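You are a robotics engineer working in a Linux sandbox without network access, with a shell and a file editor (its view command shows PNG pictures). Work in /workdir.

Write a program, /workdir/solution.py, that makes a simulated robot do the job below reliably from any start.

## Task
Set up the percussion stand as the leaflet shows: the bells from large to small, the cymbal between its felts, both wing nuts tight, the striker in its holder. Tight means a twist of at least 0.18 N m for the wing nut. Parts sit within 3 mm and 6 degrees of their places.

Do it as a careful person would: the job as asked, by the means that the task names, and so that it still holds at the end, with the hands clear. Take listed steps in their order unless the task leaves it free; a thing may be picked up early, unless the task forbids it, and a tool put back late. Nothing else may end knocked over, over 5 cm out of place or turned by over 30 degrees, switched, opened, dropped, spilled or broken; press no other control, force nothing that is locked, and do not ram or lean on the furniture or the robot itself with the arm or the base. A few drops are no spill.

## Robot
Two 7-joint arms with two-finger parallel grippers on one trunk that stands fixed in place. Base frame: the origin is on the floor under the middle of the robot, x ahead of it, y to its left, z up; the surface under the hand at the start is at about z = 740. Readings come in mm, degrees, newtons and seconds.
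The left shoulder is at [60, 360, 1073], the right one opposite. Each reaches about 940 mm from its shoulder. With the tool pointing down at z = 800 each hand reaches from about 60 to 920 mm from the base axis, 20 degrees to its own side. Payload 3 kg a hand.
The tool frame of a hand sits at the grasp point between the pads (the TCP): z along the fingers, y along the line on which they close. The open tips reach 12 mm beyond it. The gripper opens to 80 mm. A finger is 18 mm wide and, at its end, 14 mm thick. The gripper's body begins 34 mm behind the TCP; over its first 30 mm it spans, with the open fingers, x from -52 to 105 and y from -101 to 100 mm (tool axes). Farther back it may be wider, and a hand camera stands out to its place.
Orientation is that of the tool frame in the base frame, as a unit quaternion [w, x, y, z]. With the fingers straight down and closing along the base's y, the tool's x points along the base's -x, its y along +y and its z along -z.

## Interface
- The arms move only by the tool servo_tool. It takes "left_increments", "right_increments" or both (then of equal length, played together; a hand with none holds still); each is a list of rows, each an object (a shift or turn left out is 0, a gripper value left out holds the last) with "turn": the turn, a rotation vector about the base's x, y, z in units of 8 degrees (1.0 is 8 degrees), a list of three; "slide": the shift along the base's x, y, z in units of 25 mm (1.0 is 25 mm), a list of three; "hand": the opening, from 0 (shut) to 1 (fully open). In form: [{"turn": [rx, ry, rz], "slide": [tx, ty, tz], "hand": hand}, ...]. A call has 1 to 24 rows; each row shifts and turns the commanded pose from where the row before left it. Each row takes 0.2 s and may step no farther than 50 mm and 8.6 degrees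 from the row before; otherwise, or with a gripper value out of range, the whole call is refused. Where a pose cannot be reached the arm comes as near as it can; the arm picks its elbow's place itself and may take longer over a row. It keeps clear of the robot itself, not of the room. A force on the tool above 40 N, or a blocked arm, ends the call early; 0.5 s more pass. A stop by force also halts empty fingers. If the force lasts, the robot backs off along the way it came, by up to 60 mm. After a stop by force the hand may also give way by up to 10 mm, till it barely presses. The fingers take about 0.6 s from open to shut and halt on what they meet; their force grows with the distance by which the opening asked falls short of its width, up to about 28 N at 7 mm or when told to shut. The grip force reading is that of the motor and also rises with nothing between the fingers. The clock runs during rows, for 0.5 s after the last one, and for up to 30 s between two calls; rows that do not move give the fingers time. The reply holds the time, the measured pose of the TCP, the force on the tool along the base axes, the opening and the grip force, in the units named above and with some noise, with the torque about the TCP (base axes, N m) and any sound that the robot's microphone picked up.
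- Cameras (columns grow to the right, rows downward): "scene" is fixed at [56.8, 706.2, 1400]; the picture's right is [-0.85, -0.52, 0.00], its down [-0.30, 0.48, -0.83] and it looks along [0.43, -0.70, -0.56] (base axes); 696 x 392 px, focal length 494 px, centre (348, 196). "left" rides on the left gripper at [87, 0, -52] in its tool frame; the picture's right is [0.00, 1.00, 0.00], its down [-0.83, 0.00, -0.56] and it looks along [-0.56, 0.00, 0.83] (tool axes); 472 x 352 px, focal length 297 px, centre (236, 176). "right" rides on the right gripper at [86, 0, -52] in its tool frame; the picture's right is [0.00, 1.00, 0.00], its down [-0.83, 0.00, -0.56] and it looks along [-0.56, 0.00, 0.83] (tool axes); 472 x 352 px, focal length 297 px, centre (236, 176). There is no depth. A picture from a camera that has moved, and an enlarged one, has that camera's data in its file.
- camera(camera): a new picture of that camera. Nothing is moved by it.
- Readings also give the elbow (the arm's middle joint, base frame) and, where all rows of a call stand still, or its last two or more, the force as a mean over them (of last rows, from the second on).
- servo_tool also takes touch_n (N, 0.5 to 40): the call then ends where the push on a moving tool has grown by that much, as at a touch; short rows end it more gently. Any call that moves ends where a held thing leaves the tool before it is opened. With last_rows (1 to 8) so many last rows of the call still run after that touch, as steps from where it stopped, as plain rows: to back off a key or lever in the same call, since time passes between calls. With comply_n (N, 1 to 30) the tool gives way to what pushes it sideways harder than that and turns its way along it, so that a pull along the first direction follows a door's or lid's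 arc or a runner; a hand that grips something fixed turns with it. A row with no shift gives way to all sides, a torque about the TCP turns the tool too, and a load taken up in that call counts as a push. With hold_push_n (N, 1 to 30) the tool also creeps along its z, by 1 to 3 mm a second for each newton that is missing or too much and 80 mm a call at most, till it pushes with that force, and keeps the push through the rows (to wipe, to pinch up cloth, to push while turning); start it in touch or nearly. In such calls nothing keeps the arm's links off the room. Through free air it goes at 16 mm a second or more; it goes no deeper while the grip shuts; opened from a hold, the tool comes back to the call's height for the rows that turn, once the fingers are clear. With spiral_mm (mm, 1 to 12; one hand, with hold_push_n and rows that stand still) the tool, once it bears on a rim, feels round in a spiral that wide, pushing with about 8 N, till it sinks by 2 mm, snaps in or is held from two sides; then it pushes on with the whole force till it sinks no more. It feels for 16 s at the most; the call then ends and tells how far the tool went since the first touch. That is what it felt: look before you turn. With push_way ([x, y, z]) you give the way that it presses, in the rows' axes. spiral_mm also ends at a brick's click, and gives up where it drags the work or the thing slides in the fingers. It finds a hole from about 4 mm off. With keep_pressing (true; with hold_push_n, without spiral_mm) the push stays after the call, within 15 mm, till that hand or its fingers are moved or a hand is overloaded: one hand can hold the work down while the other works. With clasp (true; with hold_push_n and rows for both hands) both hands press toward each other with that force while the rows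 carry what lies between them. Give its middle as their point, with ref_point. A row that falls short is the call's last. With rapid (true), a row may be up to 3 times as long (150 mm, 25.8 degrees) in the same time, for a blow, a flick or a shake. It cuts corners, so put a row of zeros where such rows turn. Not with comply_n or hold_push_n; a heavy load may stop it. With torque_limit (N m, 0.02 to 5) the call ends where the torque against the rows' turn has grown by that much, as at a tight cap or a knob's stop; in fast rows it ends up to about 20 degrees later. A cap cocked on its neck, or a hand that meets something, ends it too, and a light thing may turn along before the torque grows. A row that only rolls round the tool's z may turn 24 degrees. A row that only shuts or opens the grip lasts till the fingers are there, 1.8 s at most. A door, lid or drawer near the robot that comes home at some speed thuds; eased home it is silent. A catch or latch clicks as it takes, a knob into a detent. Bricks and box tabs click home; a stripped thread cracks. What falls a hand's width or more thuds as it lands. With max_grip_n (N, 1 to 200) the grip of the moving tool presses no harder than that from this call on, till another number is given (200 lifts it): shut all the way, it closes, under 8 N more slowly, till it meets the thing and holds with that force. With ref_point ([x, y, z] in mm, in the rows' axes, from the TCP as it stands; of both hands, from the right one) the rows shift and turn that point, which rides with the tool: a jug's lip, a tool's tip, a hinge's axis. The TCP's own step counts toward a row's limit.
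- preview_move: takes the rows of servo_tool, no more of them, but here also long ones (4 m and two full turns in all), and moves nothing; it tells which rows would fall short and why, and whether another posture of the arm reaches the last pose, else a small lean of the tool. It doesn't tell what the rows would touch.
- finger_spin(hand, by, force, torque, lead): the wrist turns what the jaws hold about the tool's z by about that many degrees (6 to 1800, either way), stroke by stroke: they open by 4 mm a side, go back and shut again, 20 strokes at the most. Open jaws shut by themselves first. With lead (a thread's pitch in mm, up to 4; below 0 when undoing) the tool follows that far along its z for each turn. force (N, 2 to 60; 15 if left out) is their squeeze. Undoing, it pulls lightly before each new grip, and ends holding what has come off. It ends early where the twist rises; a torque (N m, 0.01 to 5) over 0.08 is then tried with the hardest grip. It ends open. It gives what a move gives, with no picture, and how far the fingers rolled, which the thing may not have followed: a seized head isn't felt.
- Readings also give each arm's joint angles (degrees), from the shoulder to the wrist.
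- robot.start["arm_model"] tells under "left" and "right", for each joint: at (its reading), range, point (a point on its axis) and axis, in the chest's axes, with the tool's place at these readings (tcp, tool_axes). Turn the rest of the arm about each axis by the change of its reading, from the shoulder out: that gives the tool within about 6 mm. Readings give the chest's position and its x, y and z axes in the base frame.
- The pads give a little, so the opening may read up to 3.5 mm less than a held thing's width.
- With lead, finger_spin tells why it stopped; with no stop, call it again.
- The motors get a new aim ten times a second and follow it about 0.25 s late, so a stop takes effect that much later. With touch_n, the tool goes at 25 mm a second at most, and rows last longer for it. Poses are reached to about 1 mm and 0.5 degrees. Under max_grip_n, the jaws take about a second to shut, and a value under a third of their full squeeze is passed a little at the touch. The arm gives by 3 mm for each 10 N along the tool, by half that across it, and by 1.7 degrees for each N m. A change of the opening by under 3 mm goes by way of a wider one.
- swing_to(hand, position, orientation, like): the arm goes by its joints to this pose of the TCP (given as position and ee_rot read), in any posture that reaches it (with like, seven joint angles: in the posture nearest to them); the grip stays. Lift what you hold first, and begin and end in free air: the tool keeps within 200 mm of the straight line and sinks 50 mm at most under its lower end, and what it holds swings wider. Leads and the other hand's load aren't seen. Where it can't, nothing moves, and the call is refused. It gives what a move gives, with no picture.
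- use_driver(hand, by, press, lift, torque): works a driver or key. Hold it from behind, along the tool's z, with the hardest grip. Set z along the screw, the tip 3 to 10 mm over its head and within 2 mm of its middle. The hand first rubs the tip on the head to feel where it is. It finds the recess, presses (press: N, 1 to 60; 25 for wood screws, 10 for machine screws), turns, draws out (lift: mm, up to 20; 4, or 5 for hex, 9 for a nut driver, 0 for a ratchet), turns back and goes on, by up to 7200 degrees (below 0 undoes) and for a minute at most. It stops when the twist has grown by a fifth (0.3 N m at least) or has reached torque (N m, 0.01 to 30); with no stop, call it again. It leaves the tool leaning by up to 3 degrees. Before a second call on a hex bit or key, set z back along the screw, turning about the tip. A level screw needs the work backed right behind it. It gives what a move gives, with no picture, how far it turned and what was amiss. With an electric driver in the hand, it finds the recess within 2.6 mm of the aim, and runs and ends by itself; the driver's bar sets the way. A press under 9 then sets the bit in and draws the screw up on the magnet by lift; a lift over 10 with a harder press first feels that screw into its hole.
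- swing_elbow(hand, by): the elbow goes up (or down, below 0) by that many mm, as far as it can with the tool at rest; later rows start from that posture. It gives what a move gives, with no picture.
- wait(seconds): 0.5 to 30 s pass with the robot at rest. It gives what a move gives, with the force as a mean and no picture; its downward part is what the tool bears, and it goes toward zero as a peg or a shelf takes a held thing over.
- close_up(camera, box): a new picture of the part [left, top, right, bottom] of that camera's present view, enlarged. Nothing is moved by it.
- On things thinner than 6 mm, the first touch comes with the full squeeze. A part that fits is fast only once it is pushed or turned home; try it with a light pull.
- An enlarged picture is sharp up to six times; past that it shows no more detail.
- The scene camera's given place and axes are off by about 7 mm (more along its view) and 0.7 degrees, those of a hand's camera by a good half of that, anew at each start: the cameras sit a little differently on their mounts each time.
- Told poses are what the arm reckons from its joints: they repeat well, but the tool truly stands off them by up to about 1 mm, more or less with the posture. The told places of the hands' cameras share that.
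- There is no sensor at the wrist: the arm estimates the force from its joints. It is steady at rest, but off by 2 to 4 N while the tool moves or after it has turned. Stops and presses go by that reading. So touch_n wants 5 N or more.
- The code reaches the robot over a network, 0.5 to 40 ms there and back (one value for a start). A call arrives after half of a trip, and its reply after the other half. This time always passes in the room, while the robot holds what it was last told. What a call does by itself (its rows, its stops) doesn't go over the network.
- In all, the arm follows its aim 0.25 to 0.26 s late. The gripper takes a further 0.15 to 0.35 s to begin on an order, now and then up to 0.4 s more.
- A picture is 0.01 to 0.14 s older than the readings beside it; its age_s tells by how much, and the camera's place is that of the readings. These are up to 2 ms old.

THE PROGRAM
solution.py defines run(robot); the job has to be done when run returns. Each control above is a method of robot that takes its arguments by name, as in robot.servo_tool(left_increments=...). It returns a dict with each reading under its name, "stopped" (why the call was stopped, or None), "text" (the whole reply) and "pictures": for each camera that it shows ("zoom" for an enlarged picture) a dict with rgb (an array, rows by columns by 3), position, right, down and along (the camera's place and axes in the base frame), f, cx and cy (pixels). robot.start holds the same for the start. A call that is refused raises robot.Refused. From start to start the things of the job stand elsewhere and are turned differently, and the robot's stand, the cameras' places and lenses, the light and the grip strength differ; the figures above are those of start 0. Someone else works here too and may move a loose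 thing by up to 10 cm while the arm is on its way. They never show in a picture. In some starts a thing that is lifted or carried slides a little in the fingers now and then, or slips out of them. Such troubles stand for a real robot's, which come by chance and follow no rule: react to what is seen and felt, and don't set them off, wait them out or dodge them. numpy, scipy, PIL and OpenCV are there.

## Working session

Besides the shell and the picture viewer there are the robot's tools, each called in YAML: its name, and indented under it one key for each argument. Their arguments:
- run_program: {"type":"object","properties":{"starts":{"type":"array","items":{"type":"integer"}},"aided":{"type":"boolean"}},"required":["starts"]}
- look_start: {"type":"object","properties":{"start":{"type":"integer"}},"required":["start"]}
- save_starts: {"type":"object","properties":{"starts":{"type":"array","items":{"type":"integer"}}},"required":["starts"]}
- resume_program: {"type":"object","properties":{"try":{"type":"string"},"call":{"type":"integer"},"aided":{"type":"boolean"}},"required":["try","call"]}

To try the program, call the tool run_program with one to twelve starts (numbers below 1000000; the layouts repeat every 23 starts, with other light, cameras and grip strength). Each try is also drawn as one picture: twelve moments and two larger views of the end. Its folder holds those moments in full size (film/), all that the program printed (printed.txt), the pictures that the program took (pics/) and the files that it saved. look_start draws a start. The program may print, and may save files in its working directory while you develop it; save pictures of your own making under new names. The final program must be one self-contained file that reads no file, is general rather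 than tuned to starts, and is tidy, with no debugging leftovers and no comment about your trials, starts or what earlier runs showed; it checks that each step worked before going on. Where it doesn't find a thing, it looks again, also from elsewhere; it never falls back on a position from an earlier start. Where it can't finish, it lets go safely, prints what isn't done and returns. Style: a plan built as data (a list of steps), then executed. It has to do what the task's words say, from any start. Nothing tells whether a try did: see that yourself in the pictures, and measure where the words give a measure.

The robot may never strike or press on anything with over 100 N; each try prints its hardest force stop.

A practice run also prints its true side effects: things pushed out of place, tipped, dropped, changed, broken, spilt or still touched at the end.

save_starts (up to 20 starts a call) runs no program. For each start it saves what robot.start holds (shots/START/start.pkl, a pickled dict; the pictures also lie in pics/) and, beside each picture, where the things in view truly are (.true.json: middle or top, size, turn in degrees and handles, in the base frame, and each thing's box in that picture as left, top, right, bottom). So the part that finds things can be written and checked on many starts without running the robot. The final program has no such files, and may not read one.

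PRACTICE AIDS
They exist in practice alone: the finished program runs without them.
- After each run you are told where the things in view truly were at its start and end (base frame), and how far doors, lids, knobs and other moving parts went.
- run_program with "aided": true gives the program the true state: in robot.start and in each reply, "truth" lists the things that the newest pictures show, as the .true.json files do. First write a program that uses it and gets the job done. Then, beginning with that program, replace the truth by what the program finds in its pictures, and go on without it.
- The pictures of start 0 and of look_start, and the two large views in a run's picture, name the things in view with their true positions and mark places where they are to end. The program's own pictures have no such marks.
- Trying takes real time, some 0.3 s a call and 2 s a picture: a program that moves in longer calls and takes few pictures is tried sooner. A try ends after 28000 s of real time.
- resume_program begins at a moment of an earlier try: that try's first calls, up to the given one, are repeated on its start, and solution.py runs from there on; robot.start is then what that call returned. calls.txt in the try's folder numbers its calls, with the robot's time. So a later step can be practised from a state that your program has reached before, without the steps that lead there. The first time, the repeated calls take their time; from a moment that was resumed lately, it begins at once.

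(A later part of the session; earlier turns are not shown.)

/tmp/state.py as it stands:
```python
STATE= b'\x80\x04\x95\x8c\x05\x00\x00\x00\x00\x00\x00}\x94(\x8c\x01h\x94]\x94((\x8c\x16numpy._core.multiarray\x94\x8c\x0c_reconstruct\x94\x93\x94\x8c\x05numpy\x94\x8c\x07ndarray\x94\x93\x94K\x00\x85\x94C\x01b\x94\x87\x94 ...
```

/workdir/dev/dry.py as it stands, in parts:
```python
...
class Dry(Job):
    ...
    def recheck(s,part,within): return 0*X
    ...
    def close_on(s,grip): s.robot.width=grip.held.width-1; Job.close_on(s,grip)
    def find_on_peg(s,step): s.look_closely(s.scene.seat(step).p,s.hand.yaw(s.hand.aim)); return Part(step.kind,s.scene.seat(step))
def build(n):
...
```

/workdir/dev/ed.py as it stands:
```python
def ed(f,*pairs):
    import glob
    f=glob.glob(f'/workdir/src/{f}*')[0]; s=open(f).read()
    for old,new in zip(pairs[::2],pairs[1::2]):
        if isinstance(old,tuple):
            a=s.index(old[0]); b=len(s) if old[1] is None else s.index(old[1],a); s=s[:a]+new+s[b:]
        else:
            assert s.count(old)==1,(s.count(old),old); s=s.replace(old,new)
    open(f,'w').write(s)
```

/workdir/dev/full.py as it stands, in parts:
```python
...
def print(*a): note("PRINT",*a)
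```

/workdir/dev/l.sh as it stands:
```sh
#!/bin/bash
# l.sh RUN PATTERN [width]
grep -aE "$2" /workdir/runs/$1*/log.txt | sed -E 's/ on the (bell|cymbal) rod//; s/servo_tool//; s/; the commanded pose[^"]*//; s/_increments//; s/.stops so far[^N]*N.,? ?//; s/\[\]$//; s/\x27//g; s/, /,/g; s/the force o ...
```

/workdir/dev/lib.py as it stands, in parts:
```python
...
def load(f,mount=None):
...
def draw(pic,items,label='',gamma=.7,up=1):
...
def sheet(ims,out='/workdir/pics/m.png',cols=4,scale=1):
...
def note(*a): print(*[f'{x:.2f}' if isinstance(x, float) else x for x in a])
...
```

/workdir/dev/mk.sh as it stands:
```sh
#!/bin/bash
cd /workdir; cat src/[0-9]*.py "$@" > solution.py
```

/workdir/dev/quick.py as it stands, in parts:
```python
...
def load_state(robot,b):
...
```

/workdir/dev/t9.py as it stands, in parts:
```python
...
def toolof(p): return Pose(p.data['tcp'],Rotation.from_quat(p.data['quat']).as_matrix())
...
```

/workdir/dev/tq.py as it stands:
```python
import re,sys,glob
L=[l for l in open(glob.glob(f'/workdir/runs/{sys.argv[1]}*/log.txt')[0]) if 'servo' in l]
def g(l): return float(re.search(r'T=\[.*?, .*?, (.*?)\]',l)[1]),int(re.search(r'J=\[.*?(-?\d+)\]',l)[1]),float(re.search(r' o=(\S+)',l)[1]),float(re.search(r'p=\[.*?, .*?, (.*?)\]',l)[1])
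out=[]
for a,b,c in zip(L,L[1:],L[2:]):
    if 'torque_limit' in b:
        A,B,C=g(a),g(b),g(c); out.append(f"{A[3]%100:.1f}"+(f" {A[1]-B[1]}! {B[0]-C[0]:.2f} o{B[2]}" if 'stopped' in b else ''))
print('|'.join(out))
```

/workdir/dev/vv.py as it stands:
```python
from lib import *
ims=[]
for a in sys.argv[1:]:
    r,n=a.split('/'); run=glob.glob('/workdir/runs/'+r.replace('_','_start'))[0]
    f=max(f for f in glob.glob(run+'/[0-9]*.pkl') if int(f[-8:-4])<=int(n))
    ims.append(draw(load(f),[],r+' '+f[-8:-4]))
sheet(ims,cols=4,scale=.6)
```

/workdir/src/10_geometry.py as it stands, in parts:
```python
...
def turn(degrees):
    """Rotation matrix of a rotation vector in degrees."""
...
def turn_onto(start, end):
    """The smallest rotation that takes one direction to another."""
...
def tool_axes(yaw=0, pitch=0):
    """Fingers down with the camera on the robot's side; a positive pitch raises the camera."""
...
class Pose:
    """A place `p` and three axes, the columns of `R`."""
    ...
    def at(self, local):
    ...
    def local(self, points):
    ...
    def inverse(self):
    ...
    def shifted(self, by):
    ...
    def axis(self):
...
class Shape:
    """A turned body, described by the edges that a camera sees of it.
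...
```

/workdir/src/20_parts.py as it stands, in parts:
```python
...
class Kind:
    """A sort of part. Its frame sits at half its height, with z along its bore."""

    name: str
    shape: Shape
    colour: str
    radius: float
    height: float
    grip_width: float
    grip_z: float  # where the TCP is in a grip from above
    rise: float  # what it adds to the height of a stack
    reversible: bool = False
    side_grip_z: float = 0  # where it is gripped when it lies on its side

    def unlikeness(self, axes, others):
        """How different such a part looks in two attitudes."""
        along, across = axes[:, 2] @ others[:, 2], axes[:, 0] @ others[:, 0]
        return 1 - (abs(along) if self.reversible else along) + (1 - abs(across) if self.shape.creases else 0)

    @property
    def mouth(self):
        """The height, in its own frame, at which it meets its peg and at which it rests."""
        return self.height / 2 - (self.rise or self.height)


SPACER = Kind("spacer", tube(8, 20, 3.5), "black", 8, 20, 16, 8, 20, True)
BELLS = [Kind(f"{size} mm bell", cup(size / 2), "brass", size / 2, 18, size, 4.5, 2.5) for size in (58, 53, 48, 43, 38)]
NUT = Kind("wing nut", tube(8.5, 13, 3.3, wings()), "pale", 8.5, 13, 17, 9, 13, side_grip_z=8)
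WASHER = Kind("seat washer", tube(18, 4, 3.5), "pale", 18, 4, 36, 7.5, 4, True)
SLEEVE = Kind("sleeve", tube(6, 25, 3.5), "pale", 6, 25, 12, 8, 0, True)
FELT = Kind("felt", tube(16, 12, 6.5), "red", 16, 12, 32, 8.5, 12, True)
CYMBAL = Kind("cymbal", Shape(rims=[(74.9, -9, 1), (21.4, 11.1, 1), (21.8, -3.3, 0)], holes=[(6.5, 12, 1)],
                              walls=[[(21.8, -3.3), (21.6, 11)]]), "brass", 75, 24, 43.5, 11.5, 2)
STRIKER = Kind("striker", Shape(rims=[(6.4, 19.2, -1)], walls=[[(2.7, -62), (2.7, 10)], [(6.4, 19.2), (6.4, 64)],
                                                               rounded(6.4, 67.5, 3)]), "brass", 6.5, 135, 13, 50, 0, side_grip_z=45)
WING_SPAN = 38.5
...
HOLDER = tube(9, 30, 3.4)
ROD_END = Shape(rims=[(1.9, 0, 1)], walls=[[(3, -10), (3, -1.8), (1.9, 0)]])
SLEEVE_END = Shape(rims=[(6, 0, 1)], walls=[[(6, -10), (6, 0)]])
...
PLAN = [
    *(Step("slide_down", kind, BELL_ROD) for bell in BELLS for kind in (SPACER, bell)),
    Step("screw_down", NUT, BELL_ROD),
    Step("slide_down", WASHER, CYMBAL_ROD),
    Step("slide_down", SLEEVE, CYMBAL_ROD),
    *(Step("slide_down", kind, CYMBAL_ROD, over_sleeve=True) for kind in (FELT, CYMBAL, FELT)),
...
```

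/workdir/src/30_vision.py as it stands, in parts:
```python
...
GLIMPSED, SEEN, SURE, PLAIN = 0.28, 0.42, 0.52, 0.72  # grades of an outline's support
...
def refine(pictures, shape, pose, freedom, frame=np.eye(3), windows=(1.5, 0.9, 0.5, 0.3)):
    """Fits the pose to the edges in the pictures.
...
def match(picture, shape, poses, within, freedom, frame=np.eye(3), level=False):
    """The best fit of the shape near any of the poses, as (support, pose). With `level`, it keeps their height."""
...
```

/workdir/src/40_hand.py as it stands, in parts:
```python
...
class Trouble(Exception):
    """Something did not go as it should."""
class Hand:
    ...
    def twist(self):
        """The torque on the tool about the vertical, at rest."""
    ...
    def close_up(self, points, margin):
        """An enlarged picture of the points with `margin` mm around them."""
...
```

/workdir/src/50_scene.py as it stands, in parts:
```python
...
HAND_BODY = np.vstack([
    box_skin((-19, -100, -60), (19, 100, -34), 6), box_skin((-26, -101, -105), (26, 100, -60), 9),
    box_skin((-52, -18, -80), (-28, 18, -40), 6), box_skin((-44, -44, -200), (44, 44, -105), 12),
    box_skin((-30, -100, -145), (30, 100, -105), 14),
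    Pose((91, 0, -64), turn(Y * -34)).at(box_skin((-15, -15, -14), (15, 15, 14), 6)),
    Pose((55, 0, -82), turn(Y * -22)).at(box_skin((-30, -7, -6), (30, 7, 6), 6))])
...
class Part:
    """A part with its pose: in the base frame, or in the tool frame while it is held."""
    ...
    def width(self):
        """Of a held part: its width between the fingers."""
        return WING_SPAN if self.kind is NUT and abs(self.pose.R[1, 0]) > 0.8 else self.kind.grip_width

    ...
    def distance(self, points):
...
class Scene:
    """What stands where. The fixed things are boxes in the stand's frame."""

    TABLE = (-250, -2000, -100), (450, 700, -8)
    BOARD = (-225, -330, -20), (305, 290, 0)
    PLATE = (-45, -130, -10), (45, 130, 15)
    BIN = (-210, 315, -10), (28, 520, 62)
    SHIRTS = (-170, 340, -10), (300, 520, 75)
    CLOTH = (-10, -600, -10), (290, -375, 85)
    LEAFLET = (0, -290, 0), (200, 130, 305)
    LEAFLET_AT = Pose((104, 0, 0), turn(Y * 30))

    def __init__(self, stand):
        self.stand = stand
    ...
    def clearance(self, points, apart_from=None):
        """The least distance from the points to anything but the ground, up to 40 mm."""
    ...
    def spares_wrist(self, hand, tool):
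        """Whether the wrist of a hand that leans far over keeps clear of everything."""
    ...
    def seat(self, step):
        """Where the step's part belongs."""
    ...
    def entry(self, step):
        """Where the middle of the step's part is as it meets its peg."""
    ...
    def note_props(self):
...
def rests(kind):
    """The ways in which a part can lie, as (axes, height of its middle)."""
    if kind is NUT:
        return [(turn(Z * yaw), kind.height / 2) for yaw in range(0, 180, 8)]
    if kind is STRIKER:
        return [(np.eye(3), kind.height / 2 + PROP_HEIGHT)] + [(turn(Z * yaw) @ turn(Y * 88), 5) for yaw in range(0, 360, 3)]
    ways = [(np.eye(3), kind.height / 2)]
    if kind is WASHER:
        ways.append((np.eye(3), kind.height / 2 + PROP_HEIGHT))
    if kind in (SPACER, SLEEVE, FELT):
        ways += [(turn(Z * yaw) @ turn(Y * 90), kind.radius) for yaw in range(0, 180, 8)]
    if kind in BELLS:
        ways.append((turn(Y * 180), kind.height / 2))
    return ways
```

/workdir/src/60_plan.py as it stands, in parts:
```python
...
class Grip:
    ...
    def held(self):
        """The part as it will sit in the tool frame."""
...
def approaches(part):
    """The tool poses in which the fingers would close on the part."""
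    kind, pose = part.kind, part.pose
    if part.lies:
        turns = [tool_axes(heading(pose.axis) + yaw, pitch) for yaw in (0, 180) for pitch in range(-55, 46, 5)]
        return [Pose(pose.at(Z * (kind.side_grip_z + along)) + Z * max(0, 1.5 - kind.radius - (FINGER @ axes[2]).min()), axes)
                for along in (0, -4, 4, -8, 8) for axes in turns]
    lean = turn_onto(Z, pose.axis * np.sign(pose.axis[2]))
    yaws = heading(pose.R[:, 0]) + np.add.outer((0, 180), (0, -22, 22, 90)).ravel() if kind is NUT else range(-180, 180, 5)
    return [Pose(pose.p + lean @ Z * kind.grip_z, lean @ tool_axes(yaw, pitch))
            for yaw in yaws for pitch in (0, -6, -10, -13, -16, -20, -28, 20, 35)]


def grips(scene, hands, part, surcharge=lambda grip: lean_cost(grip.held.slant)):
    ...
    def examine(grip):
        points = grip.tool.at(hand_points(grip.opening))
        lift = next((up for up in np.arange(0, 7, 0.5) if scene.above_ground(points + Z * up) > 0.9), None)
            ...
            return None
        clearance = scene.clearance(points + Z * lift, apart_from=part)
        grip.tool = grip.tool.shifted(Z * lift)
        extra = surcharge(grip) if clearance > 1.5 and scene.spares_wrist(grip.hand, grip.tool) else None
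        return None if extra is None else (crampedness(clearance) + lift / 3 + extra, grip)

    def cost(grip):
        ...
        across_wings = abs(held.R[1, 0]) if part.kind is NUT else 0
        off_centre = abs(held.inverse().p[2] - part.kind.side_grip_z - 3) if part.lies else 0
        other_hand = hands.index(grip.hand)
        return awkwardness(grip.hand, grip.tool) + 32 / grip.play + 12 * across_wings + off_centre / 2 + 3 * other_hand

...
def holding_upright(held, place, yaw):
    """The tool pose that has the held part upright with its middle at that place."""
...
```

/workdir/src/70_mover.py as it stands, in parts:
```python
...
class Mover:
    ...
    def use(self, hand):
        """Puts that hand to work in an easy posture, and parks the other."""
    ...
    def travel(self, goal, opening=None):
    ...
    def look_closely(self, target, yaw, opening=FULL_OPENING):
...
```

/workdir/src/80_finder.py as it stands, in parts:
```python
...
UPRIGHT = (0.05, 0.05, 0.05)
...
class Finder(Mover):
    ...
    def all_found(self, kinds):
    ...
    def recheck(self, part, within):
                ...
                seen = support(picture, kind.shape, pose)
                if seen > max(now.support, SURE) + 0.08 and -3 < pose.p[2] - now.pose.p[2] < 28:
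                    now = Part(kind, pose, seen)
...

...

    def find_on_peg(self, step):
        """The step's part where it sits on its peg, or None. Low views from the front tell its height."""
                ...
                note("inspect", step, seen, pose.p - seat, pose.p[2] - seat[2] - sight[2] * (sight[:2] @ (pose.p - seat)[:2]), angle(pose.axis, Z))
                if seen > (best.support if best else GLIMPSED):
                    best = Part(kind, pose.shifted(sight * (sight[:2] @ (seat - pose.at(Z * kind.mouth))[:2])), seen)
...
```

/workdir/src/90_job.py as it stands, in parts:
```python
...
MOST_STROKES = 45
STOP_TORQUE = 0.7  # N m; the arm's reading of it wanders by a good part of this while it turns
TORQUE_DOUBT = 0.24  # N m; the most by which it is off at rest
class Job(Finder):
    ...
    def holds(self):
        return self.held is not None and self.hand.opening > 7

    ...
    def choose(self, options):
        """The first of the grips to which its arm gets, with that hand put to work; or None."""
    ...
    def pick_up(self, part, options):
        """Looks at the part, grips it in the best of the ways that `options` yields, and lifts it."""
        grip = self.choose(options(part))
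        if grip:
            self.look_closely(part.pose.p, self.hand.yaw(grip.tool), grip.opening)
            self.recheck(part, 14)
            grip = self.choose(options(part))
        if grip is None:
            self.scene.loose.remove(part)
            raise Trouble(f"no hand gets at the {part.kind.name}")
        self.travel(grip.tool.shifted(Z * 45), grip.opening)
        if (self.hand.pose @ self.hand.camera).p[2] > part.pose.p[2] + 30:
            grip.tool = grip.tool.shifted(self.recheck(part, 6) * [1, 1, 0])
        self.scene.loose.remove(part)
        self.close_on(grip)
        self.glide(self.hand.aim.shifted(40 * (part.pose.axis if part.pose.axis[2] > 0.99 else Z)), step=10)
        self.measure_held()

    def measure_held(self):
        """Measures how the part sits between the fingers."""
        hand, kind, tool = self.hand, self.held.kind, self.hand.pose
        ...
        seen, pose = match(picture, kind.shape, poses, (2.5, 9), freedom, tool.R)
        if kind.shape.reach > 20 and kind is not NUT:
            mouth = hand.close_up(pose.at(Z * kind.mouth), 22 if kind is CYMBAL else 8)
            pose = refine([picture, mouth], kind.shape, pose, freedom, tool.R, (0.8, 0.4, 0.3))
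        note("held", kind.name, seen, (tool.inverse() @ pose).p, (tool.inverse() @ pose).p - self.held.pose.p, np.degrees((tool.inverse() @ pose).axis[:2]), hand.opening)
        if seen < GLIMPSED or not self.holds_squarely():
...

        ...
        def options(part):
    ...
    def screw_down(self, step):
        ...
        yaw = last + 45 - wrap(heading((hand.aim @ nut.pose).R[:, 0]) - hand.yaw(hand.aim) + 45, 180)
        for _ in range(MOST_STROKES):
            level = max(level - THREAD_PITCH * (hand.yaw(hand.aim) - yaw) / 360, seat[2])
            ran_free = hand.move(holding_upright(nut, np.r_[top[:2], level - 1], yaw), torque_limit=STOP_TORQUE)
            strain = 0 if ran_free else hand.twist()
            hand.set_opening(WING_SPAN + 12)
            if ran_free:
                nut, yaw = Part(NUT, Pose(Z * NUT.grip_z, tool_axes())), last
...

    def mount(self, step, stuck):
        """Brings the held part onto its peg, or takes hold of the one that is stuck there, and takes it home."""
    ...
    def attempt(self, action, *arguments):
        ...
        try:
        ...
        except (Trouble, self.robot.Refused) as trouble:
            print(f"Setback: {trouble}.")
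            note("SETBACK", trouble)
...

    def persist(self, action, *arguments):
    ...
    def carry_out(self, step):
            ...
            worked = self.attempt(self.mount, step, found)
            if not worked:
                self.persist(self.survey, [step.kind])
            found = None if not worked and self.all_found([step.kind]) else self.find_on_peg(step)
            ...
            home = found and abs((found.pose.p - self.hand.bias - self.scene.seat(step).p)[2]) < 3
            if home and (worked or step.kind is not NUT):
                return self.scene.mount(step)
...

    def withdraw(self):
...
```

run_program:
  starts: [48,34,42,44]

```text
start 48: the program ran to its end; ended at 1583 s after 1149 calls; force stops 0; side effects: none; picture: runs/022_start48/film.png
truly, at the start (base frame, mm): bell spacer middle [834.0, 210.0, 758.0], turned -32.0 degrees; cup bell middle [665.0, 235.0, 757.0], turned 90.0 degrees; bell spacer middle [502.0, 187.0, 747.0], turned 80.0 degrees; cup bell middle [570.0, 145.0, 757.0], turned 90.0 degrees; bell spacer middle [525.0, 244.0, 758.0], turned -81.0 degrees; cup bell middle [760.0, 235.0, 757.0], turned 90.0 degrees; bell spacer middle [523.0, -109.0, 758.0], turned 54.0 degrees; cup bell middle [584.0, 232.0, 757.0], turned -143.0 degrees; bell spacer middle [666.0, 109.0, 758.0], turned 173.0 degrees; cup bell middle [660.0, 155.0, 757.0], turned 90.0 degrees; seat washer middle [640.0, -220.0, 754.0], turned 90.0 degrees; cymbal sleeve middle [655.0, -178.0, 760.0], turned -74.0 degrees; cymbal felt middle [565.0, -225.0, 754.0], turned 90.0 degrees; china cymbal middle [760.0, -252.0, 760.0], turned 90.0 degrees; cymbal felt middle [565.0, -290.0, 754.0], turned 90.0 degrees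; bell striker middle [814.0, 167.0, 820.0], turned 90.0 degrees
truly, at the end (base frame, mm): bell spacer middle [743.0, 44.0, 795.0], turned -74.0 degrees; cup bell middle [743.0, 45.0, 776.0], turned 9.0 degrees; bell spacer middle [743.0, 45.0, 840.0], turned -128.0 degrees; cup bell middle [742.0, 45.0, 798.0], turned 112.0 degrees; bell spacer middle [743.0, 45.0, 862.0], turned -142.0 degrees; cup bell middle [743.0, 45.0, 821.0], turned -4.0 degrees; bell spacer middle [743.0, 45.0, 817.0], turned 61.0 degrees; cup bell middle [742.0, 45.0, 843.0], turned 143.0 degrees; bell spacer middle [742.0, 45.0, 773.0], turned -154.0 degrees; cup bell middle [743.0, 45.0, 866.0], turned 80.0 degrees; cymbal sleeve middle [742.0, -80.0, 824.0], turned -83.0 degrees; china cymbal middle [742.0, -80.0, 814.0], turned 98.0 degrees; cymbal felt middle [742.0, -80.0, 831.0], turned 90.0 degrees; bell striker middle [740.0, 103.0, 830.0], turned 80.0 degrees; wing nut middle [742.0, -80.0, 848.0], turned -83.0 degrees; wing nut middle [742.0, 45.0, 886.0], turned -6.0 degrees

start 34: the program ran to its end; ended at 1647 s after 1229 calls; force stops 0; side effects: none; picture: runs/022_start34/film.png
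truly, at the start (base frame, mm): bell spacer middle [472.0, 54.0, 758.0], turned 57.0 degrees; cup bell middle [565.0, 285.0, 757.0], turned 90.0 degrees; bell spacer middle [403.0, -37.0, 750.0], turned -2.0 degrees; cup bell middle [470.0, 195.0, 757.0], turned 90.0 degrees; bell spacer middle [419.0, 60.0, 758.0], turned 24.0 degrees; cup bell middle [660.0, 285.0, 757.0], turned 90.0 degrees; bell spacer middle [403.0, -96.0, 747.0], turned -67.0 degrees; cup bell middle [460.0, 293.0, 757.0], turned 28.0 degrees; bell spacer middle [631.0, 191.0, 758.0], turned 174.0 degrees; cup bell middle [560.0, 205.0, 757.0], turned 90.0 degrees; seat washer middle [540.0, -170.0, 754.0], turned 90.0 degrees; cymbal sleeve middle [572.0, 55.0, 760.0], turned 161.0 degrees; cymbal felt middle [465.0, -175.0, 754.0], turned 90.0 degrees; china cymbal middle [660.0, -202.0, 760.0], turned 90.0 degrees; cymbal felt middle [449.0, -240.0, 754.0], turned 32.0 degrees; bell striker middle [714.0, 217.0, 820.0], turned 90.0 degrees
truly, at the end (base frame, mm): cup bell middle [640.0, 95.0, 776.0], turned 4.0 degrees; cup bell middle [639.0, 94.0, 798.0], turned 83.0 degrees; cup bell middle [639.0, 95.0, 821.0], turned -3.0 degrees; cup bell middle [639.0, 95.0, 843.0], turned -42.0 degrees; cup bell middle [640.0, 95.0, 866.0], turned 95.0 degrees; china cymbal middle [641.0, -30.0, 814.0], turned 115.0 degrees; cymbal felt middle [641.0, -29.0, 832.0], turned 52.0 degrees; bell striker middle [689.0, 188.0, 755.0], turned 53.0 degrees; wing nut middle [640.0, -30.0, 849.0], turned 4.0 degrees; wing nut middle [639.0, 95.0, 886.0], turned 178.0 degrees; band t-shirt middle [546.0, 470.0, 771.0], its own corners (two of the hem, then the upper outer ends) [[646.0, 416.0, 746.0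], [545.0, 526.0, 745.0], [547.0, 515.0, 762.0], [581.0, 388.0, 745.0]], the middle of its top edge [476.0, 495.0, 751.0], 21% lying open; shirt basket middle [550.0, 480.0, 770.0], turned -90.0 degrees

start 42: the program ran to its end; ended at 1279 s after 873 calls; force stops 1, the hardest at 40 N; side effects: none; picture: runs/022_start42/film.png
truly, at the start (base frame, mm): bell spacer middle [349.0, 441.0, 747.0], turned -88.0 degrees; cup bell middle [530.0, 445.0, 757.0], turned 59.0 degrees; bell spacer middle [352.0, 103.0, 747.0], turned -73.0 degrees; cup bell middle [420.0, 345.0, 757.0], turned 90.0 degrees; bell spacer middle [385.0, 61.0, 758.0], turned 150.0 degrees; cup bell middle [610.0, 435.0, 757.0], turned 90.0 degrees; bell spacer middle [476.0, 304.0, 758.0], turned 63.0 degrees; cup bell middle [420.0, 435.0, 757.0], turned 90.0 degrees; bell spacer middle [354.0, -20.0, 750.0], turned 98.0 degrees; cup bell middle [510.0, 355.0, 757.0], turned 90.0 degrees; seat washer middle [490.0, -20.0, 754.0], turned 90.0 degrees; cymbal sleeve middle [395.0, -129.0, 760.0], turned 112.0 degrees; cymbal felt middle [415.0, -25.0, 754.0], turned 90.0 degrees; china cymbal middle [610.0, -52.0, 760.0], turned 90.0 degrees; cymbal felt middle [415.0, -90.0, 754.0], turned 90.0 degrees; bell striker middle [664.0, 367.0, 820.0], turned 90.0 degrees
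truly, at the end (base frame, mm): bell spacer middle [590.0, 246.0, 840.0], turned -162.0 degrees; cup bell middle [590.0, 246.0, 776.0], turned -9.0 degrees; cup bell middle [590.0, 246.0, 798.0], turned 117.0 degrees; cup bell middle [591.0, 246.0, 821.0], turned 9.0 degrees; cup bell middle [591.0, 246.0, 843.0], turned 27.0 degrees; cup bell middle [591.0, 246.0, 866.0], turned 85.0 degrees; seat washer middle [591.0, 121.0, 810.0], turned 82.0 degrees; cymbal sleeve middle [583.0, 116.0, 824.0], turned 105.0 degrees; cymbal felt middle [415.0, -24.0, 754.0], turned 90.0 degrees; china cymbal middle [610.0, -52.0, 760.0], turned 90.0 degrees; cymbal felt middle [415.0, -89.0, 754.0], turned 90.0 degrees; bell striker middle [668.0, 365.0, 820.0], turned 89.0 degrees; wing nut middle [486.0, 231.0, 759.0], turned 110.0 degrees; wing nut middle [590.0, 246.0, 886.0], turned -14.0 degrees; band t-shirt middle [496.0, 619.0, 771.0], its own corners (two of the hem, then the upper outer ends) [[596.0, 565.0, 746.0], [495.0, 676.0, 745.0], [497.0, 665.0, 762.0], [532.0, 538.0, 745.0]], the middle of its top edge [426.0, 645.0, 751.0], 21% lying open; shirt basket middle [500.0, 630.0, 770.0], turned -90.0 degrees

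start 44: the program ran to its end; ended at 1270 s after 899 calls; force stops 0; side effects: none; picture: runs/022_start44/film.png
truly, at the start (base frame, mm): bell spacer middle [606.0, 4.0, 758.0], turned -73.0 degrees; cup bell middle [665.0, 385.0, 757.0], turned 90.0 degrees; bell spacer middle [809.0, 90.0, 758.0], turned 108.0 degrees; cup bell middle [570.0, 295.0, 757.0], turned 90.0 degrees; bell spacer middle [634.0, 261.0, 758.0], turned 65.0 degrees; cup bell middle [760.0, 385.0, 757.0], turned 90.0 degrees; bell spacer middle [521.0, 93.0, 758.0], turned -143.0 degrees; cup bell middle [570.0, 385.0, 757.0], turned 90.0 degrees; bell spacer middle [818.0, 158.0, 758.0], turned 133.0 degrees; cup bell middle [660.0, 305.0, 757.0], turned 90.0 degrees; seat washer middle [640.0, -70.0, 754.0], turned 90.0 degrees; cymbal sleeve middle [665.0, -187.0, 760.0], turned -60.0 degrees; cymbal felt middle [565.0, -75.0, 754.0], turned 90.0 degrees; china cymbal middle [760.0, -102.0, 760.0], turned 90.0 degrees; cymbal felt middle [572.0, -128.0, 754.0], turned 120.0 degrees; bell striker middle [814.0, 317.0, 820.0], turned 90.0 degrees
truly, at the end (base frame, mm): bell spacer middle [742.0, 194.0, 840.0], turned -70.0 degrees; cup bell middle [742.0, 195.0, 776.0], turned 18.0 degrees; bell spacer middle [742.0, 194.0, 817.0], turned 127.0 degrees; cup bell middle [742.0, 195.0, 798.0], turned 117.0 degrees; bell spacer middle [742.0, 195.0, 795.0], turned 32.0 degrees; cup bell middle [742.0, 195.0, 821.0], turned 11.0 degrees; bell spacer middle [742.0, 194.0, 862.0], turned -129.0 degrees; cup bell middle [742.0, 194.0, 843.0], turned 30.0 degrees; bell spacer middle [742.0, 194.0, 773.0], turned 130.0 degrees; cup bell middle [742.0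, 195.0, 866.0], turned 90.0 degrees; china cymbal middle [741.0, 70.0, 814.0], turned 92.0 degrees; cymbal felt middle [741.0, 70.0, 831.0], turned 95.0 degrees; bell striker middle [741.0, 254.0, 830.0], turned 89.0 degrees; wing nut middle [741.0, 69.0, 848.0], turned -101.0 degrees; wing nut middle [742.0, 194.0, 886.0], turned 163.0 degrees; band t-shirt middle [646.0, 570.0, 771.0], its own corners (two of the hem, then the upper outer ends) [[746.0, 516.0, 746.0], [645.0, 626.0, 745.0], [647.0, 615.0, 762.0], [681.0, 488.0, 745.0]], the middle of its top edge [576.0, 595.0, 751.0], 21% lying open
```

```bash
cd /workdir; for r in 48 34 42 44; do echo == $r; dev/l.sh 022_start$r '^# [0-9]+ (PRINT|CRASH|tight)' 100 | sed 's/PRINT //; s/Setback: //' | tr '\n' ' '; echo; done; dev/l.sh 022_start42 '^# [0-9]+ (SETB|take|set down|held|guide|push|inspect|STEP|recheck)' 100 | awk '/STEP sleeve/{f=1} f' | head -12; dev/l.sh 022_start42 'stopped' 300 | grep -av -E 'TOUCH|torque_limit' | sed -E 's/t=[0-9.]+ //; s/T=\[[^]]*\]//;s/g=[^ ]*//'; dev/l.sh 022_start48 'swing_to' 600 | sed -E 's/.*J=//' | head -2
```

```text
== 48
# 275 the hand met something beside the spacer. # 707 tight 0.63 0.00 15 # 1090 tight 0.43 0.00 42 # 1149 The stand is set up. 
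== 34
# 588 tight 0.71 0.00 17 # 857 tight 0.44 0.00 20 # 923 the fingers missed the striker. # 962 no hand gets at the striker. # 1039 no hand gets at the striker. # 1108 no hand gets at the striker. # 1145 no hand gets at the striker. # 1184 no hand gets at the striker. # 1223 no hand gets at the striker. # 1225 Stopped: it failed again and again. # 1229 Not done: striker on the holder 
== 42
# 143 the spacer is no longer where it was. # 360 the fingers missed the spacer. # 623 tight 0.63 0.00 17 # 708 the sleeve does not go on. # 771 the sleeve does not go on. # 869 Stopped: the sleeve does not come to its place. # 873 Not done: sleeve; felt on the cymbal rod; cymbal on the cymbal rod; felt on the cymbal r 
== 44
# 524 tight 0.82 0.00 13 # 852 tight 0.44 0.00 29 # 899 The stand is set up. 
# 654 STEP sleeve
# 661 recheck sleeve 0.89 [ 394.15 -127.91  760.7 ] [0.28 0.66 0.22] [-0.  0.  1.]
# 664 recheck sleeve 0.87 [ 394.11 -127.72  760.67] [-0.04  0.19 -0.03] [-0. -0.  1.]
# 664 take sleeve right [ 394.11 -127.72  768.7 ] 45.00 0.01 28
# 668 held sleeve 0.51 [-6.71  1.05 11.59] [-6.37  1.05  3.76] [-9.85  0.57] 10.90
# 672 guide sleeve 0.57 [590.02 121.68 850.59] [1.3  0.72 0.05]
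# 673 held sleeve 0.49 [-6.74  0.99 11.51] [-0.03 -0.06 -0.08] [-9.77  0.53] 10.90
# 676 push [590.44 122.62 858.73] 33.88 [0.7 0.1 0.2]
# 677 push [590.34 122.52 858.73] 33.88 [-0.6  0.2  1.4]
# 708 SETBACK the sleeve does not go on
# 710 set down sleeve [382.97  41.8  760.35] 9.83 [0. 0. 1.]
# 712 push [382.72  41.19 760.35] 0.00 [-1.1 -0.2  0.8]
359  {left: 1} p=[344.0,440.6,768.9] o=0.0  F=[3.1,-1.6,3.6]  J=[-20,11,3,162,-13,20,-1] [stopped in row 1 (left hand): the force on the tool passed its limit at 40 N (the readings are from after the stop)
[0,-30,-25,141,-14,67,8] 
[-19,-28,-8,141,-4,66,0] 
```

```bash
cd /workdir/dev; python vv.py 022_42/668 022_42/869 022_34/919 022_34/961; cd ..; f(){ dev/l.sh $1 "$2" ${3:-150} | sed -E 's/t=[0-9.]+ //; s/T=\[[^]]*\]//;s/g=[^ ]*//; s/J=\[[^]]*\]//; s/  +/ /g'; }; f 022_start34 '^(# )?(91[6-9]|92[0-2]) [^cp]' 200; f 022_start42 '^(# )?(35[6-9]) [^cp]' 200;  f 022_start48 '^(# )?(27[2-5]) [^cp]' 200; python dev/tq.py 022_start48 | cut -c1-700
```

```text
916 {left: 13} p=[568.9,208.9,935.4] o=79.7 F=[-0.5,-0.3,-0.3] 
917 wait {seconds: 0.5} 
# 918 inspect striker on the holder 0.12 [ 2.34 5.29 -1.85] -2.91 0.00
# 918 inspect striker on the holder 0.07 [-4.78 0.1 -9.23] -12.14 0.00
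920 {left: 5} p=[637.1,154.2,900.5] o=29.4 F=[-1.0,1.6,-1.3] 
# 920 take striker left [638.14 154.88 871.02] -50.00 0.87 29
921 {left: 7,touch_n: 8} p=[637.2,153.8,870.3] o=29.4 F=[-0.3,-0.6,-0.3] 
922 {left: 1} p=[637.2,153.7,870.1] o=0.0 F=[-0.5,-0.6,-0.3] 
356 {left: 6} p=[341.4,442.0,809.7] o=32.1 F=[-3.6,-1.1,0.4] 
# 357 recheck spacer 0.72 [348.07 442.28 747.68] [ 1.4 0.37 -9.52] [1. 0.04 0. ]
# 357 take spacer left [344.07 442.16 764.53] 1.73 15.00 32
358 {left: 10,touch_n: 8} p=[343.1,441.9,764.4] o=32.1 F=[2.6,0.7,0.3] 
359 {left: 1} p=[344.0,440.6,768.9] o=0.0 F=[3.1,-1.6,3.6] [stopped in row 1 (left hand): the force on the tool passed its limit at 40 N (th
272 {left: 5} p=[668.2,107.0,813.2] o=31.9 F=[-2.1,0.9,-0.1] 
# 273 recheck spacer 0.75 [667.64 107.39 759.34] [-0.26 -0.7 -0.16] [-0. 0. 1.]
# 273 take spacer left [667.64 107.39 767.5 ] -50.00 0.01 32
274 {left: 10,touch_n: 8} p=[667.6,106.9,775.8] o=31.9 F=[0.3,-0.3,0.9] ["stopped in row 10 (left hand): TOUCH"]
275 {left: 2,touch_n: 8} p=[667.7,107.0,775.7] o=31.9 F=[0.1,1.8,0.0] ["stopped in row 2 (left hand): TOUCH"]
# 275 PRINT Setback: the hand met something beside the spacer.
# 275 SETBACK the hand met something beside the spacer
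97.9|98.0|96.7|95.8|96.4|95.0|94.8|94.5|93.3|93.0|92.2|92.2|92.2 101! -0.06 o14.9|92.0|91.7 54! 0.10 o15.5|91.6 1! 0.65 o15.8|59.4|58.2|58.4|57.8|57.5|57.3|56.2|56.0|55.7|55.5|54.4|53.6|54.2|53.1 -100! -0.04 o15.2|52.8 -39! 0.17 o15.5|52.7 -12! -0.22 o15.5|52.7 -10! 0.05 o15.8|52.7 -2! -0.14 o15.8|52.7|52.4 -13! 0.04 o15.8|52.4 -3! 0.17 o15.2|52.2 -7! 0.15 o15.5|52.3 -4! 0.28 o15.2|52.3 -7! 0.14 o15.2|52.4 -5! 0.28 o15.2|52.3 -4! 0.10 o15.5|52.3 -2! 0.19 o15.5|52.4 -3! 0.08 o15.5|52.4 -2! 0.19 o15.5|52.5 -3! 0.27 o15.2|52.6 -4! 0.21 o15.8|52.6 -3! 0.21 o15.2|52.6 -5! 0.08 o15.5|52.7 -3! 0.31 o15.5|52.7 -2! 0.29 o15.8|52.7 -2! 0.16 o15.8|52.8 -2! 0.14 o15.8|52.8 -2! 0.23 o15.8|52.8 -2! 0.19 o
```

View /workdir/pics/m.png

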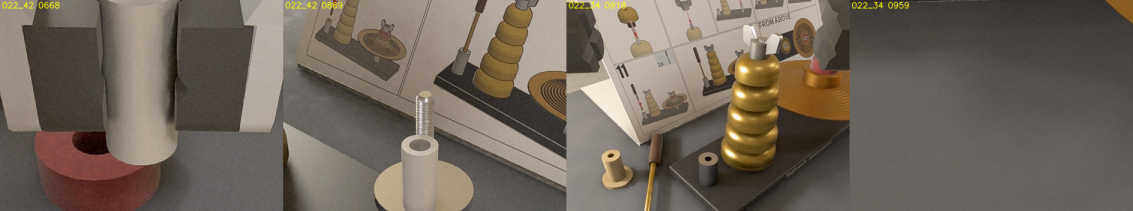

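```bash
cd /workdir; for r in 34 44 48; do dev/l.sh 022_start$r '^# [0-9]+ (SETB|take|held|guide|push|inspect|STEP)' 100 | awk '/STEP striker/{f=1} f' | sed -n '3,9p' | sed 's/striker\( on the holder\)\? //'; done; dev/l.sh 022_start42 '^# (35[0-3]|[678][0-9][0-9]) (recheck sp|held sl|push|inspect sl)' 100 | sed -n '1p;9,19p'; cd dev; n=$(../dev/l.sh 022_start34 'held striker' | tail -1 | cut -d' ' -f2); python vv.py 022_34/$((n-1)) 022_34/$n 022_42/353 022_48/273
```

```text
# 876 held 0.82 [-1.41 -0.72 52.75] [-0.89 -0.72  2.34] [-1.84 -0.5 ] 12.20
# 880 guide 0.85 [637.82 150.08 793.49] [-1.32 -0.17 -0.01]
# 882 held 0.73 [-4.25 -1.11 53.72] [-2.84 -0.39  0.97] [ 1.99 -0.25] 12.20
# 888 push [637.64 149.93 857.56] 26.06 [-0.4  0.4  1.1]
# 889 push [637.84 149.93 857.56] 26.06 [-0.1 -0.2  0.6]
# 907 push [634.33 149.62 831.66] 0.16 [-2.1 -0.2  0.3]
# 912 inspect 0.27 [-4.4   5.1  -5.23] -8.53 0.23
# 869 held 0.80 [ 0.61 -1.03 50.75] [ 0.01 -1.03  0.48] [-1.29 -0.34] 12.20
# 873 guide 0.82 [743.67 249.6  793.57] [ 2.66 -0.86  0.  ]
# 875 held 0.75 [ 0.58 -1.62 51.03] [-0.03 -0.58  0.28] [-1.79 -0.05] 12.20
# 878 push [743.54 249.39 860.07] 28.51 [ 0.4 -0.3  1.2]
# 879 push [743.64 249.39 860.07] 28.51 [0.2 0.  0.8]
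# 881 push [742.54 249.59 831.97] 0.41 [-0.7  0.1 -1.6]
# 886 inspect 0.69 [-2.09  0.26 -2.04] -3.58 0.16
# 1110 held 0.78 [ 1.09 -1.09 50.52] [-0.19 -1.09  1.36] [-2.01 -0.37] 12.10
# 1114 guide 0.83 [744.29 100.89 794.6 ] [1.86 0.05 0.  ]
# 1116 held 0.71 [ 1.61 -0.52 50.84] [0.52 0.57 0.32] [-3.31 -0.44] 12.10
# 1124 push [744.04 100.71 860.16] 27.56 [1.7 0.5 0.5]
# 1125 push [744.04 100.71 860.06] 27.46 [-1.3 -1.1  0.5]
# 1140 push [741.94 101.71 833.06] 0.46 [-0.1 -0.9 -0.2]
# 1145 inspect 0.70 [-1.    0.88 -2.04] -2.78 1.42
# 648 push [589.65 120.96 834.98] 18.45 [-0.2  0.1 -0.7]
# 732 held sleeve 0.48 [-7.1   1.17 11.38] [-0.56  0.18  0.42] [-8.67  0.4 ] 10.90
# 739 push [589.98 121.57 858.77] 33.92 [ 1.5 -1.4  1.1]
# 740 push [589.98 121.77 858.77] 33.92 [-0.1 -0.2 -0.1]
# 775 push [382.72  42.   760.3 ] -0.05 [-0.5 -1.   0.6]
# 790 held sleeve 0.56 [-6.58  1.06 11.73] [-5.86  1.06  3.57] [-9.07  0.12] 10.90
# 795 held sleeve 0.53 [-6.66  1.35 11.81] [-0.08  0.29  0.08] [-8.63  0.48] 10.90
# 798 push [590.2  121.81 858.52] 33.68 [ 0.4  0.3 -0.3]
# 799 push [590.2  121.91 858.52] 33.68 [-0.6 -0.3  0.2]
# 825 push [586.9  120.91 825.32] 0.48 [-0.3  0.2 -0.3]
# 830 inspect sleeve -0.04 [-1.65 -2.53 -1.88] -3.07 0.00
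# 830 inspect sleeve 0.19 [-0.38 -2.36 21.57] 21.35 0.00
```

View /workdir/pics/m.png

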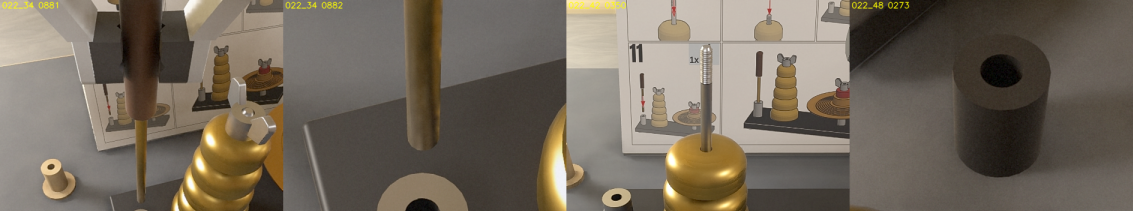

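```bash
cd /workdir/dev; ../dev/l.sh 022_start42 '^# (35[0-5]) (recheck sp)' 100; cat > t10.py <<'E'
from t9 import *
p=load('../runs/022_start42/0668.pkl'); tool=toolof(p); held=Pose((.3,0,7.8),tool_axes())
s,q=match(p,SLEEVE.shape,[tool@held],2.5,(6,3,6,1,8,.1),tool.R); print(s,(tool.inverse()@q).p,(tool.inverse()@q).axis)
s,q=match(p,SLEEVE.shape,[tool@held],2.5,(1,3,1,1,1,.1),tool.R); print(s,(tool.inverse()@q).p,(tool.inverse()@q).axis)
TIP=Shape(rims=[(2.7,0,-1)],walls=[[(2.7,0),(2.7,6)]]); ims=[]
for f,c,t in(('34/0882',(-4.25,-1.11,53.72),1.99),('34/0876',(-1.41,-.72,52.75),-1.84),('44/0875',(.58,-1.62,51.03),-1.79),('48/1116',(1.61,-.52,50.84),-3.31)):
    p=load(f'../runs/022_start{f}.pkl'); tool=toolof(p); tip=np.array(c)+[-67.5*np.radians(t),0,67.5]
    s,q=match(p,TIP,[Pose(tool.at(tip))],(3,12),(3,3,.1,*UPRIGHT),level=True); print(f,round(s,2),tip,tool.local(q.p),q.p-tool.at(tip)); ims.append(draw(p,[(TIP,q)]))
sheet(ims,scale=.5)
E
python t10.py
```

```text
# 354 recheck spacer 0.62 [346.67 441.91 757.19] [-1.27  0.18  8.91] [1.   0.03 0.02]
0.5534616351231241 [-6.91  1.05 11.96] [-0.1   0.01 -1.  ]
0.4439154940808402 [-1.46  0.97  8.09] [ 0.02  0.   -1.  ]
34/0882 0.75 [ -6.59  -1.11 121.22] [ -3.52  -0.34 121.12] [-2.77  1.54  0.  ]
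34/0876 0.72 [  0.76  -0.72 120.25] [ -2.53  -0.1  120.32] [3.33 0.32 0.  ]
44/0875 0.64 [  2.69  -1.62 118.53] [  9.77  -0.88 118.38] [-7.08  0.79  0.  ]
48/1116 0.74 [  5.51  -0.52 118.34] [ -0.86  -0.23 118.55] [ 6.23 -1.36  0.  ]
```

View /workdir/pics/m.png

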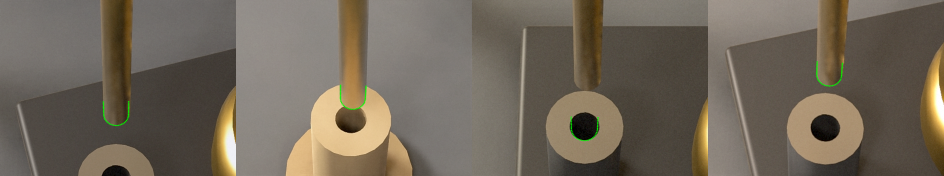

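```bash
cd /workdir/dev; sed -i 's/(2.7,6)/(2.7,14)/' t10.py; python t10.py | tail -4 | cut -c1-14,36-; python - <<'E'
from ed import ed
ed('20','"black", 8, 20, 16, 8, 20','"black", 8, 20, 16, 9, 20','"pale", 6, 25, 12, 8, 0','"pale", 6, 25, 12, 12, 0',
"    side_grip_z: float = 0  # where it is gripped when it lies on its side","    side_grips: tuple = (0, -4, 4, -8, 8)  # where along it the TCP may be when it lies on its side",
"side_grip_z=8","side_grips=(8,)",", side_grip_z=45)",",\n               side_grips=(45, 57, 35, 0, -15, -30, -45))\nSTRIKER_TIP = Shape(rims=[(2.7, 0, -1)], walls=[[(2.7, 0), (2.7, 14)]])\nSHAFT_WIDTH = 5.4",
"ROD_END = Shape(rims=[(1.9, 0, 1)],","ROD_END = Shape(rims=[(1.9, 0, 1)],")
ed('50','''        return WING_SPAN if self.kind is NUT''','''        if self.kind is STRIKER and self.pose.inverse().p[2] < 12:
            return SHAFT_WIDTH
        return WING_SPAN if self.kind is NUT''',
"turn(Y * 88), 5)","turn(Y * 90), kind.radius)",
"(-225, -330, -20), (305, 290, 0)","(-226, -331, -20), (306, 291, 0)","(-45, -130, -10), (45, 130, 15)","(-48, -133, -10), (48, 133, 15)",
"The fixed things are boxes in the stand's frame.","The fixed things are boxes in the stand's frame, with a little to spare.")
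ed('60',"pose.at(Z * (kind.side_grip_z + along))","pose.at(Z * along)","for along in (0, -4, 4, -8, 8)","for along in kind.side_grips",
"off_centre = abs(held.inverse().p[2] - part.kind.side_grip_z - 3) if part.lies else 0","off_centre = abs(held.inverse().p[2] / part.kind.height - 0.25) if part.lies else 0",
"off_centre / 2","10 * off_centre",
"        clearance = scene.clearance(points + Z * lift, apart_from=part)\n        grip.tool = grip.tool.shifted(Z * lift)\n",
"        grip.tool = grip.tool.shifted(Z * lift)\n        clearance = min(scene.clearance(points + Z * lift, apart_from=part), part.distance(grip.tool.at(HAND_BODY)).min())\n")
ed('80',"seen > max(now.support, SURE) + 0.08","seen > max(now.support, SURE) + 0.14")
ed('90',"return self.held is not None and self.hand.opening > 7","return self.held is not None and self.hand.opening > min(7, self.held.width - 4.5)",
("        grip = self.choose(options(part))\n        if grip:","        self.close_on(grip)\n        self.glide"),'''        grip = self.choose(options(part))
        if grip:
            self.look_closely(part.pose.p, self.hand.yaw(grip.tool), grip.opening)
            self.recheck(part, 14)
        for _ in range(3):
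            grip = self.choose(options(part))
            if grip is None:
                break
            self.travel(grip.tool.shifted(Z * 45), grip.opening)
            in_view = (self.hand.pose @ self.hand.camera).p[2] > part.pose.p[2] + 40
            shift = self.recheck(part, 6) if in_view else np.zeros(3)
            grip.tool = grip.tool.shifted(shift * [1, 1, 0])
            if np.linalg.norm(shift) < 2.5:
                break
        self.scene.loose.remove(part)
        if grip is None:
            raise Trouble(f"no hand gets at the {part.kind.name}")
''',
("        if kind.shape.reach > 20 and kind is not NUT:","        note(\"held\""),'''        if kind is CYMBAL or kind in BELLS:
            mouth = hand.close_up(pose.at(Z * kind.mouth), 22 if kind is CYMBAL else 8)
            pose = refine([picture, mouth], kind.shape, pose, freedom, tool.R, (0.8, 0.4, 0.3))
        elif kind is STRIKER and pose.axis[2] > 0.9:
            pivot, tip = pose.at([Z * pose.local(tool.p)[2], Z * kind.mouth])
            tip_seen, end = match(hand.close_up(tip, 16), STRIKER_TIP, [Pose(tip, pose.R)], (3, 12), (3, 3, 0.1, *UPRIGHT), level=True)
            if tip_seen > SURE:
                pose = Pose(pivot, turn_onto(tip - pivot, end.p - pivot)) @ pose.shifted(-pivot)
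            note("tip", tip_seen, end.p - tip)
''',
'''        for _ in range(MOST_STROKES):
''','''        stalls = 0
        for _ in range(MOST_STROKES):
''',
'''level - 1], yaw), torque_limit=STOP_TORQUE)
            strain = 0 if ran_free else hand.twist()
''','''level - 1], yaw),
                                 torque_limit=STOP_TORQUES[min(stalls, len(STOP_TORQUES) - 1)])
            stalls, strain = (0, 0) if ran_free else (stalls + 1, hand.twist())
''',
"STOP_TORQUE = 0.7  # N m; the arm's reading of it wanders by a good part of this while it turns",
"STOP_TORQUES = 0.7, 0.7, 0.8, 0.9, 1.0, 1.1  # N m, stall after stall; the reading wanders by half of that while the arm turns",
("            if not worked:\n","            if home and"),'''            found = self.find_on_peg(step) if worked else None
            if not found or found.support < SEEN:
                self.persist(self.survey, [step.kind])
                found = None if self.all_found([step.kind]) else found if worked else self.find_on_peg(step, SEEN)
            gap = found and abs((found.pose.p - self.hand.bias - self.scene.seat(step).p)[2])
            home = found and gap < (7 if step.kind is STRIKER else 3)
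''')
ed('80',"def find_on_peg(self, step):","def find_on_peg(self, step, least=GLIMPSED):","if best else GLIMPSED)","if best else least)")
E
cat > g3.py <<'E'
from dry import *
import dry
rng=np.random.default_rng(1)
for n,p,yaw in [(11,(589,188),-37),(11,(589,188),143),(2,(570,220),0),(16,(560,230),100),(0,(600,260),200),(19,(480,200),60)][int(sys.argv[1])::2]:
    rb,job=build(n); job.scene=sc=Scene(Pose(job.o+[540,40,748])); sc.loose=job.parts; sc.note_props()
    for s in PLAN[:-1]: sc.mount(s)
    sc.loose=job.parts=[Part(STRIKER,Pose(job.o+[*p,754.5],turn(Z*yaw)@turn(Y*90)))]; t0=time.time()
    try: job.use(job.left); job.carry_out(PLAN[-1])
    except Trouble as e: EV.append(str(e))
    print(n,p,yaw,EV[:8],round(time.time()-t0),flush=True)
E
(timeout 500 python g3.py 0 >/tmp/a.txt & timeout 500 python g3.py 1 >/tmp/b.txt; wait); cat /tmp/a.txt /tmp/b.txt | grep -v ^Setb; ../dev/l.sh 022_start34 'survey ..striker|91[0-9] inspect.* 0\.[3-9].* \[' 90 | head -4
```

```text
34/0882 0.74 [ [ -3.52  -0.32 121.12] [-2.77  1.55  0.  ]
34/0876 0.71 [ [ -2.53  -0.12 120.32] [3.33 0.3  0.  ]
44/0875 0.69 [ [ -1.28  -1.45 118.61] [3.97 0.14 0.  ]
48/1116 0.66 [ [ -0.88  -0.18 118.55] [ 6.26 -1.32  0.  ]
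11 (589, 188) -37 ['L5', 'set down striker p5 z0.0', 'L25'] 41
2 (570, 220) 0 ['L15'] 9
0 (600, 260) 200 ['L30'] 21
11 (589, 188) 143 ['L20'] 6
16 (560, 230) 100 ['L25'] 16
19 (480, 200) 60 ['L25'] 27
# 912 inspect striker on the holder 0.31 [-1.53  5.5  -8.69] -9.77 0.87
```

```bash
cd /workdir/dev; python - <<'E'
from ed import ed
ed('60','''        tool = holding_upright(held, np.r_[entry[:2], lowest], yaw)
''','''        tool = holding_upright(held, np.r_[entry[:2], lowest], yaw)
        if not scene.spares_wrist(hand, tool):
            return None
''')
E
cat st.sh; cat > e9.py <<'E'
def print(*a): note("PRINT",*a)
@quiet
def run(robot):
    job=load_state(robot,STATE)
    for h in job.hands: h.aim=h.pose
    job.hand=None; job.scene.loose=[]; job.use(job.left)
    job.carry_out(PLAN[-1]); job.withdraw()
E
cd ..; ls runs/022_start34/state*.pk | sort -V | tail -1; dev/st.sh $(ls runs/022_start34/state*.pk | sort -V | tail -1) dev/e9.py
```

```text
#!/bin/bash
# st.sh STATEFILE EXPERIMENT
cd /workdir; python -c "print('STATE=',open('$1','rb').read())" > /tmp/state.py; dev/mk.sh dev/dbg.py dev/quick.py /tmp/state.py $2
runs/022_start34/state861.pk
```

resume_program:
  try: "022_start34"
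  call: 917

```text
start 34: the program ran to its end; ended at 1792 s after 236 calls; force stops 0; side effects: none; picture: runs/023_start34/film.png
truly, at the start (base frame, mm): bell spacer middle [472.0, 54.0, 758.0], turned 57.0 degrees; cup bell middle [565.0, 285.0, 757.0], turned 90.0 degrees; bell spacer middle [403.0, -37.0, 750.0], turned -2.0 degrees; cup bell middle [470.0, 195.0, 757.0], turned 90.0 degrees; bell spacer middle [419.0, 60.0, 758.0], turned 24.0 degrees; cup bell middle [660.0, 285.0, 757.0], turned 90.0 degrees; bell spacer middle [403.0, -96.0, 747.0], turned -67.0 degrees; cup bell middle [460.0, 293.0, 757.0], turned 28.0 degrees; bell spacer middle [631.0, 191.0, 758.0], turned 174.0 degrees; cup bell middle [560.0, 205.0, 757.0], turned 90.0 degrees; seat washer middle [540.0, -170.0, 754.0], turned 90.0 degrees; cymbal sleeve middle [572.0, 55.0, 760.0], turned 161.0 degrees; cymbal felt middle [465.0, -175.0, 754.0], turned 90.0 degrees; china cymbal middle [660.0, -202.0, 760.0], turned 90.0 degrees; cymbal felt middle [449.0, -240.0, 754.0], turned 32.0 degrees; bell striker middle [714.0, 217.0, 820.0], turned 90.0 degrees
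truly, at the end (base frame, mm): cup bell middle [640.0, 95.0, 776.0], turned 4.0 degrees; cup bell middle [639.0, 94.0, 798.0], turned 83.0 degrees; cup bell middle [639.0, 95.0, 821.0], turned -3.0 degrees; cup bell middle [639.0, 95.0, 843.0], turned -42.0 degrees; cup bell middle [640.0, 95.0, 866.0], turned 95.0 degrees; china cymbal middle [641.0, -30.0, 814.0], turned 115.0 degrees; cymbal felt middle [641.0, -29.0, 832.0], turned 52.0 degrees; bell striker middle [496.0, 7.0, 755.0], turned 82.0 degrees; wing nut middle [640.0, -30.0, 849.0], turned 4.0 degrees; wing nut middle [639.0, 95.0, 886.0], turned 178.0 degrees; percussion stand middle [640.0, 40.0, 818.0], turned -90.0 degrees; work board middle [681.0, 20.0, 761.0], turned -90.0 degrees; band t-shirt middle [546.0, 470.0, 771.0], its own corners (two of the hem, then the upper outer ends) [[646.0, 416.0, 746.0], [545.0, 526.0, 745.0], [547.0, 515.0, 762.0], [581.0, 388.0, 745.0]], the middle of its top edge [476.0, 495.0, 751.0], 21% lying open; percussion leaflet middle [843.0, -40.0, 881.0], turned -90.0 degrees; shirt basket middle [550.0, 480.0, 770.0], turned -90.0 degrees
```

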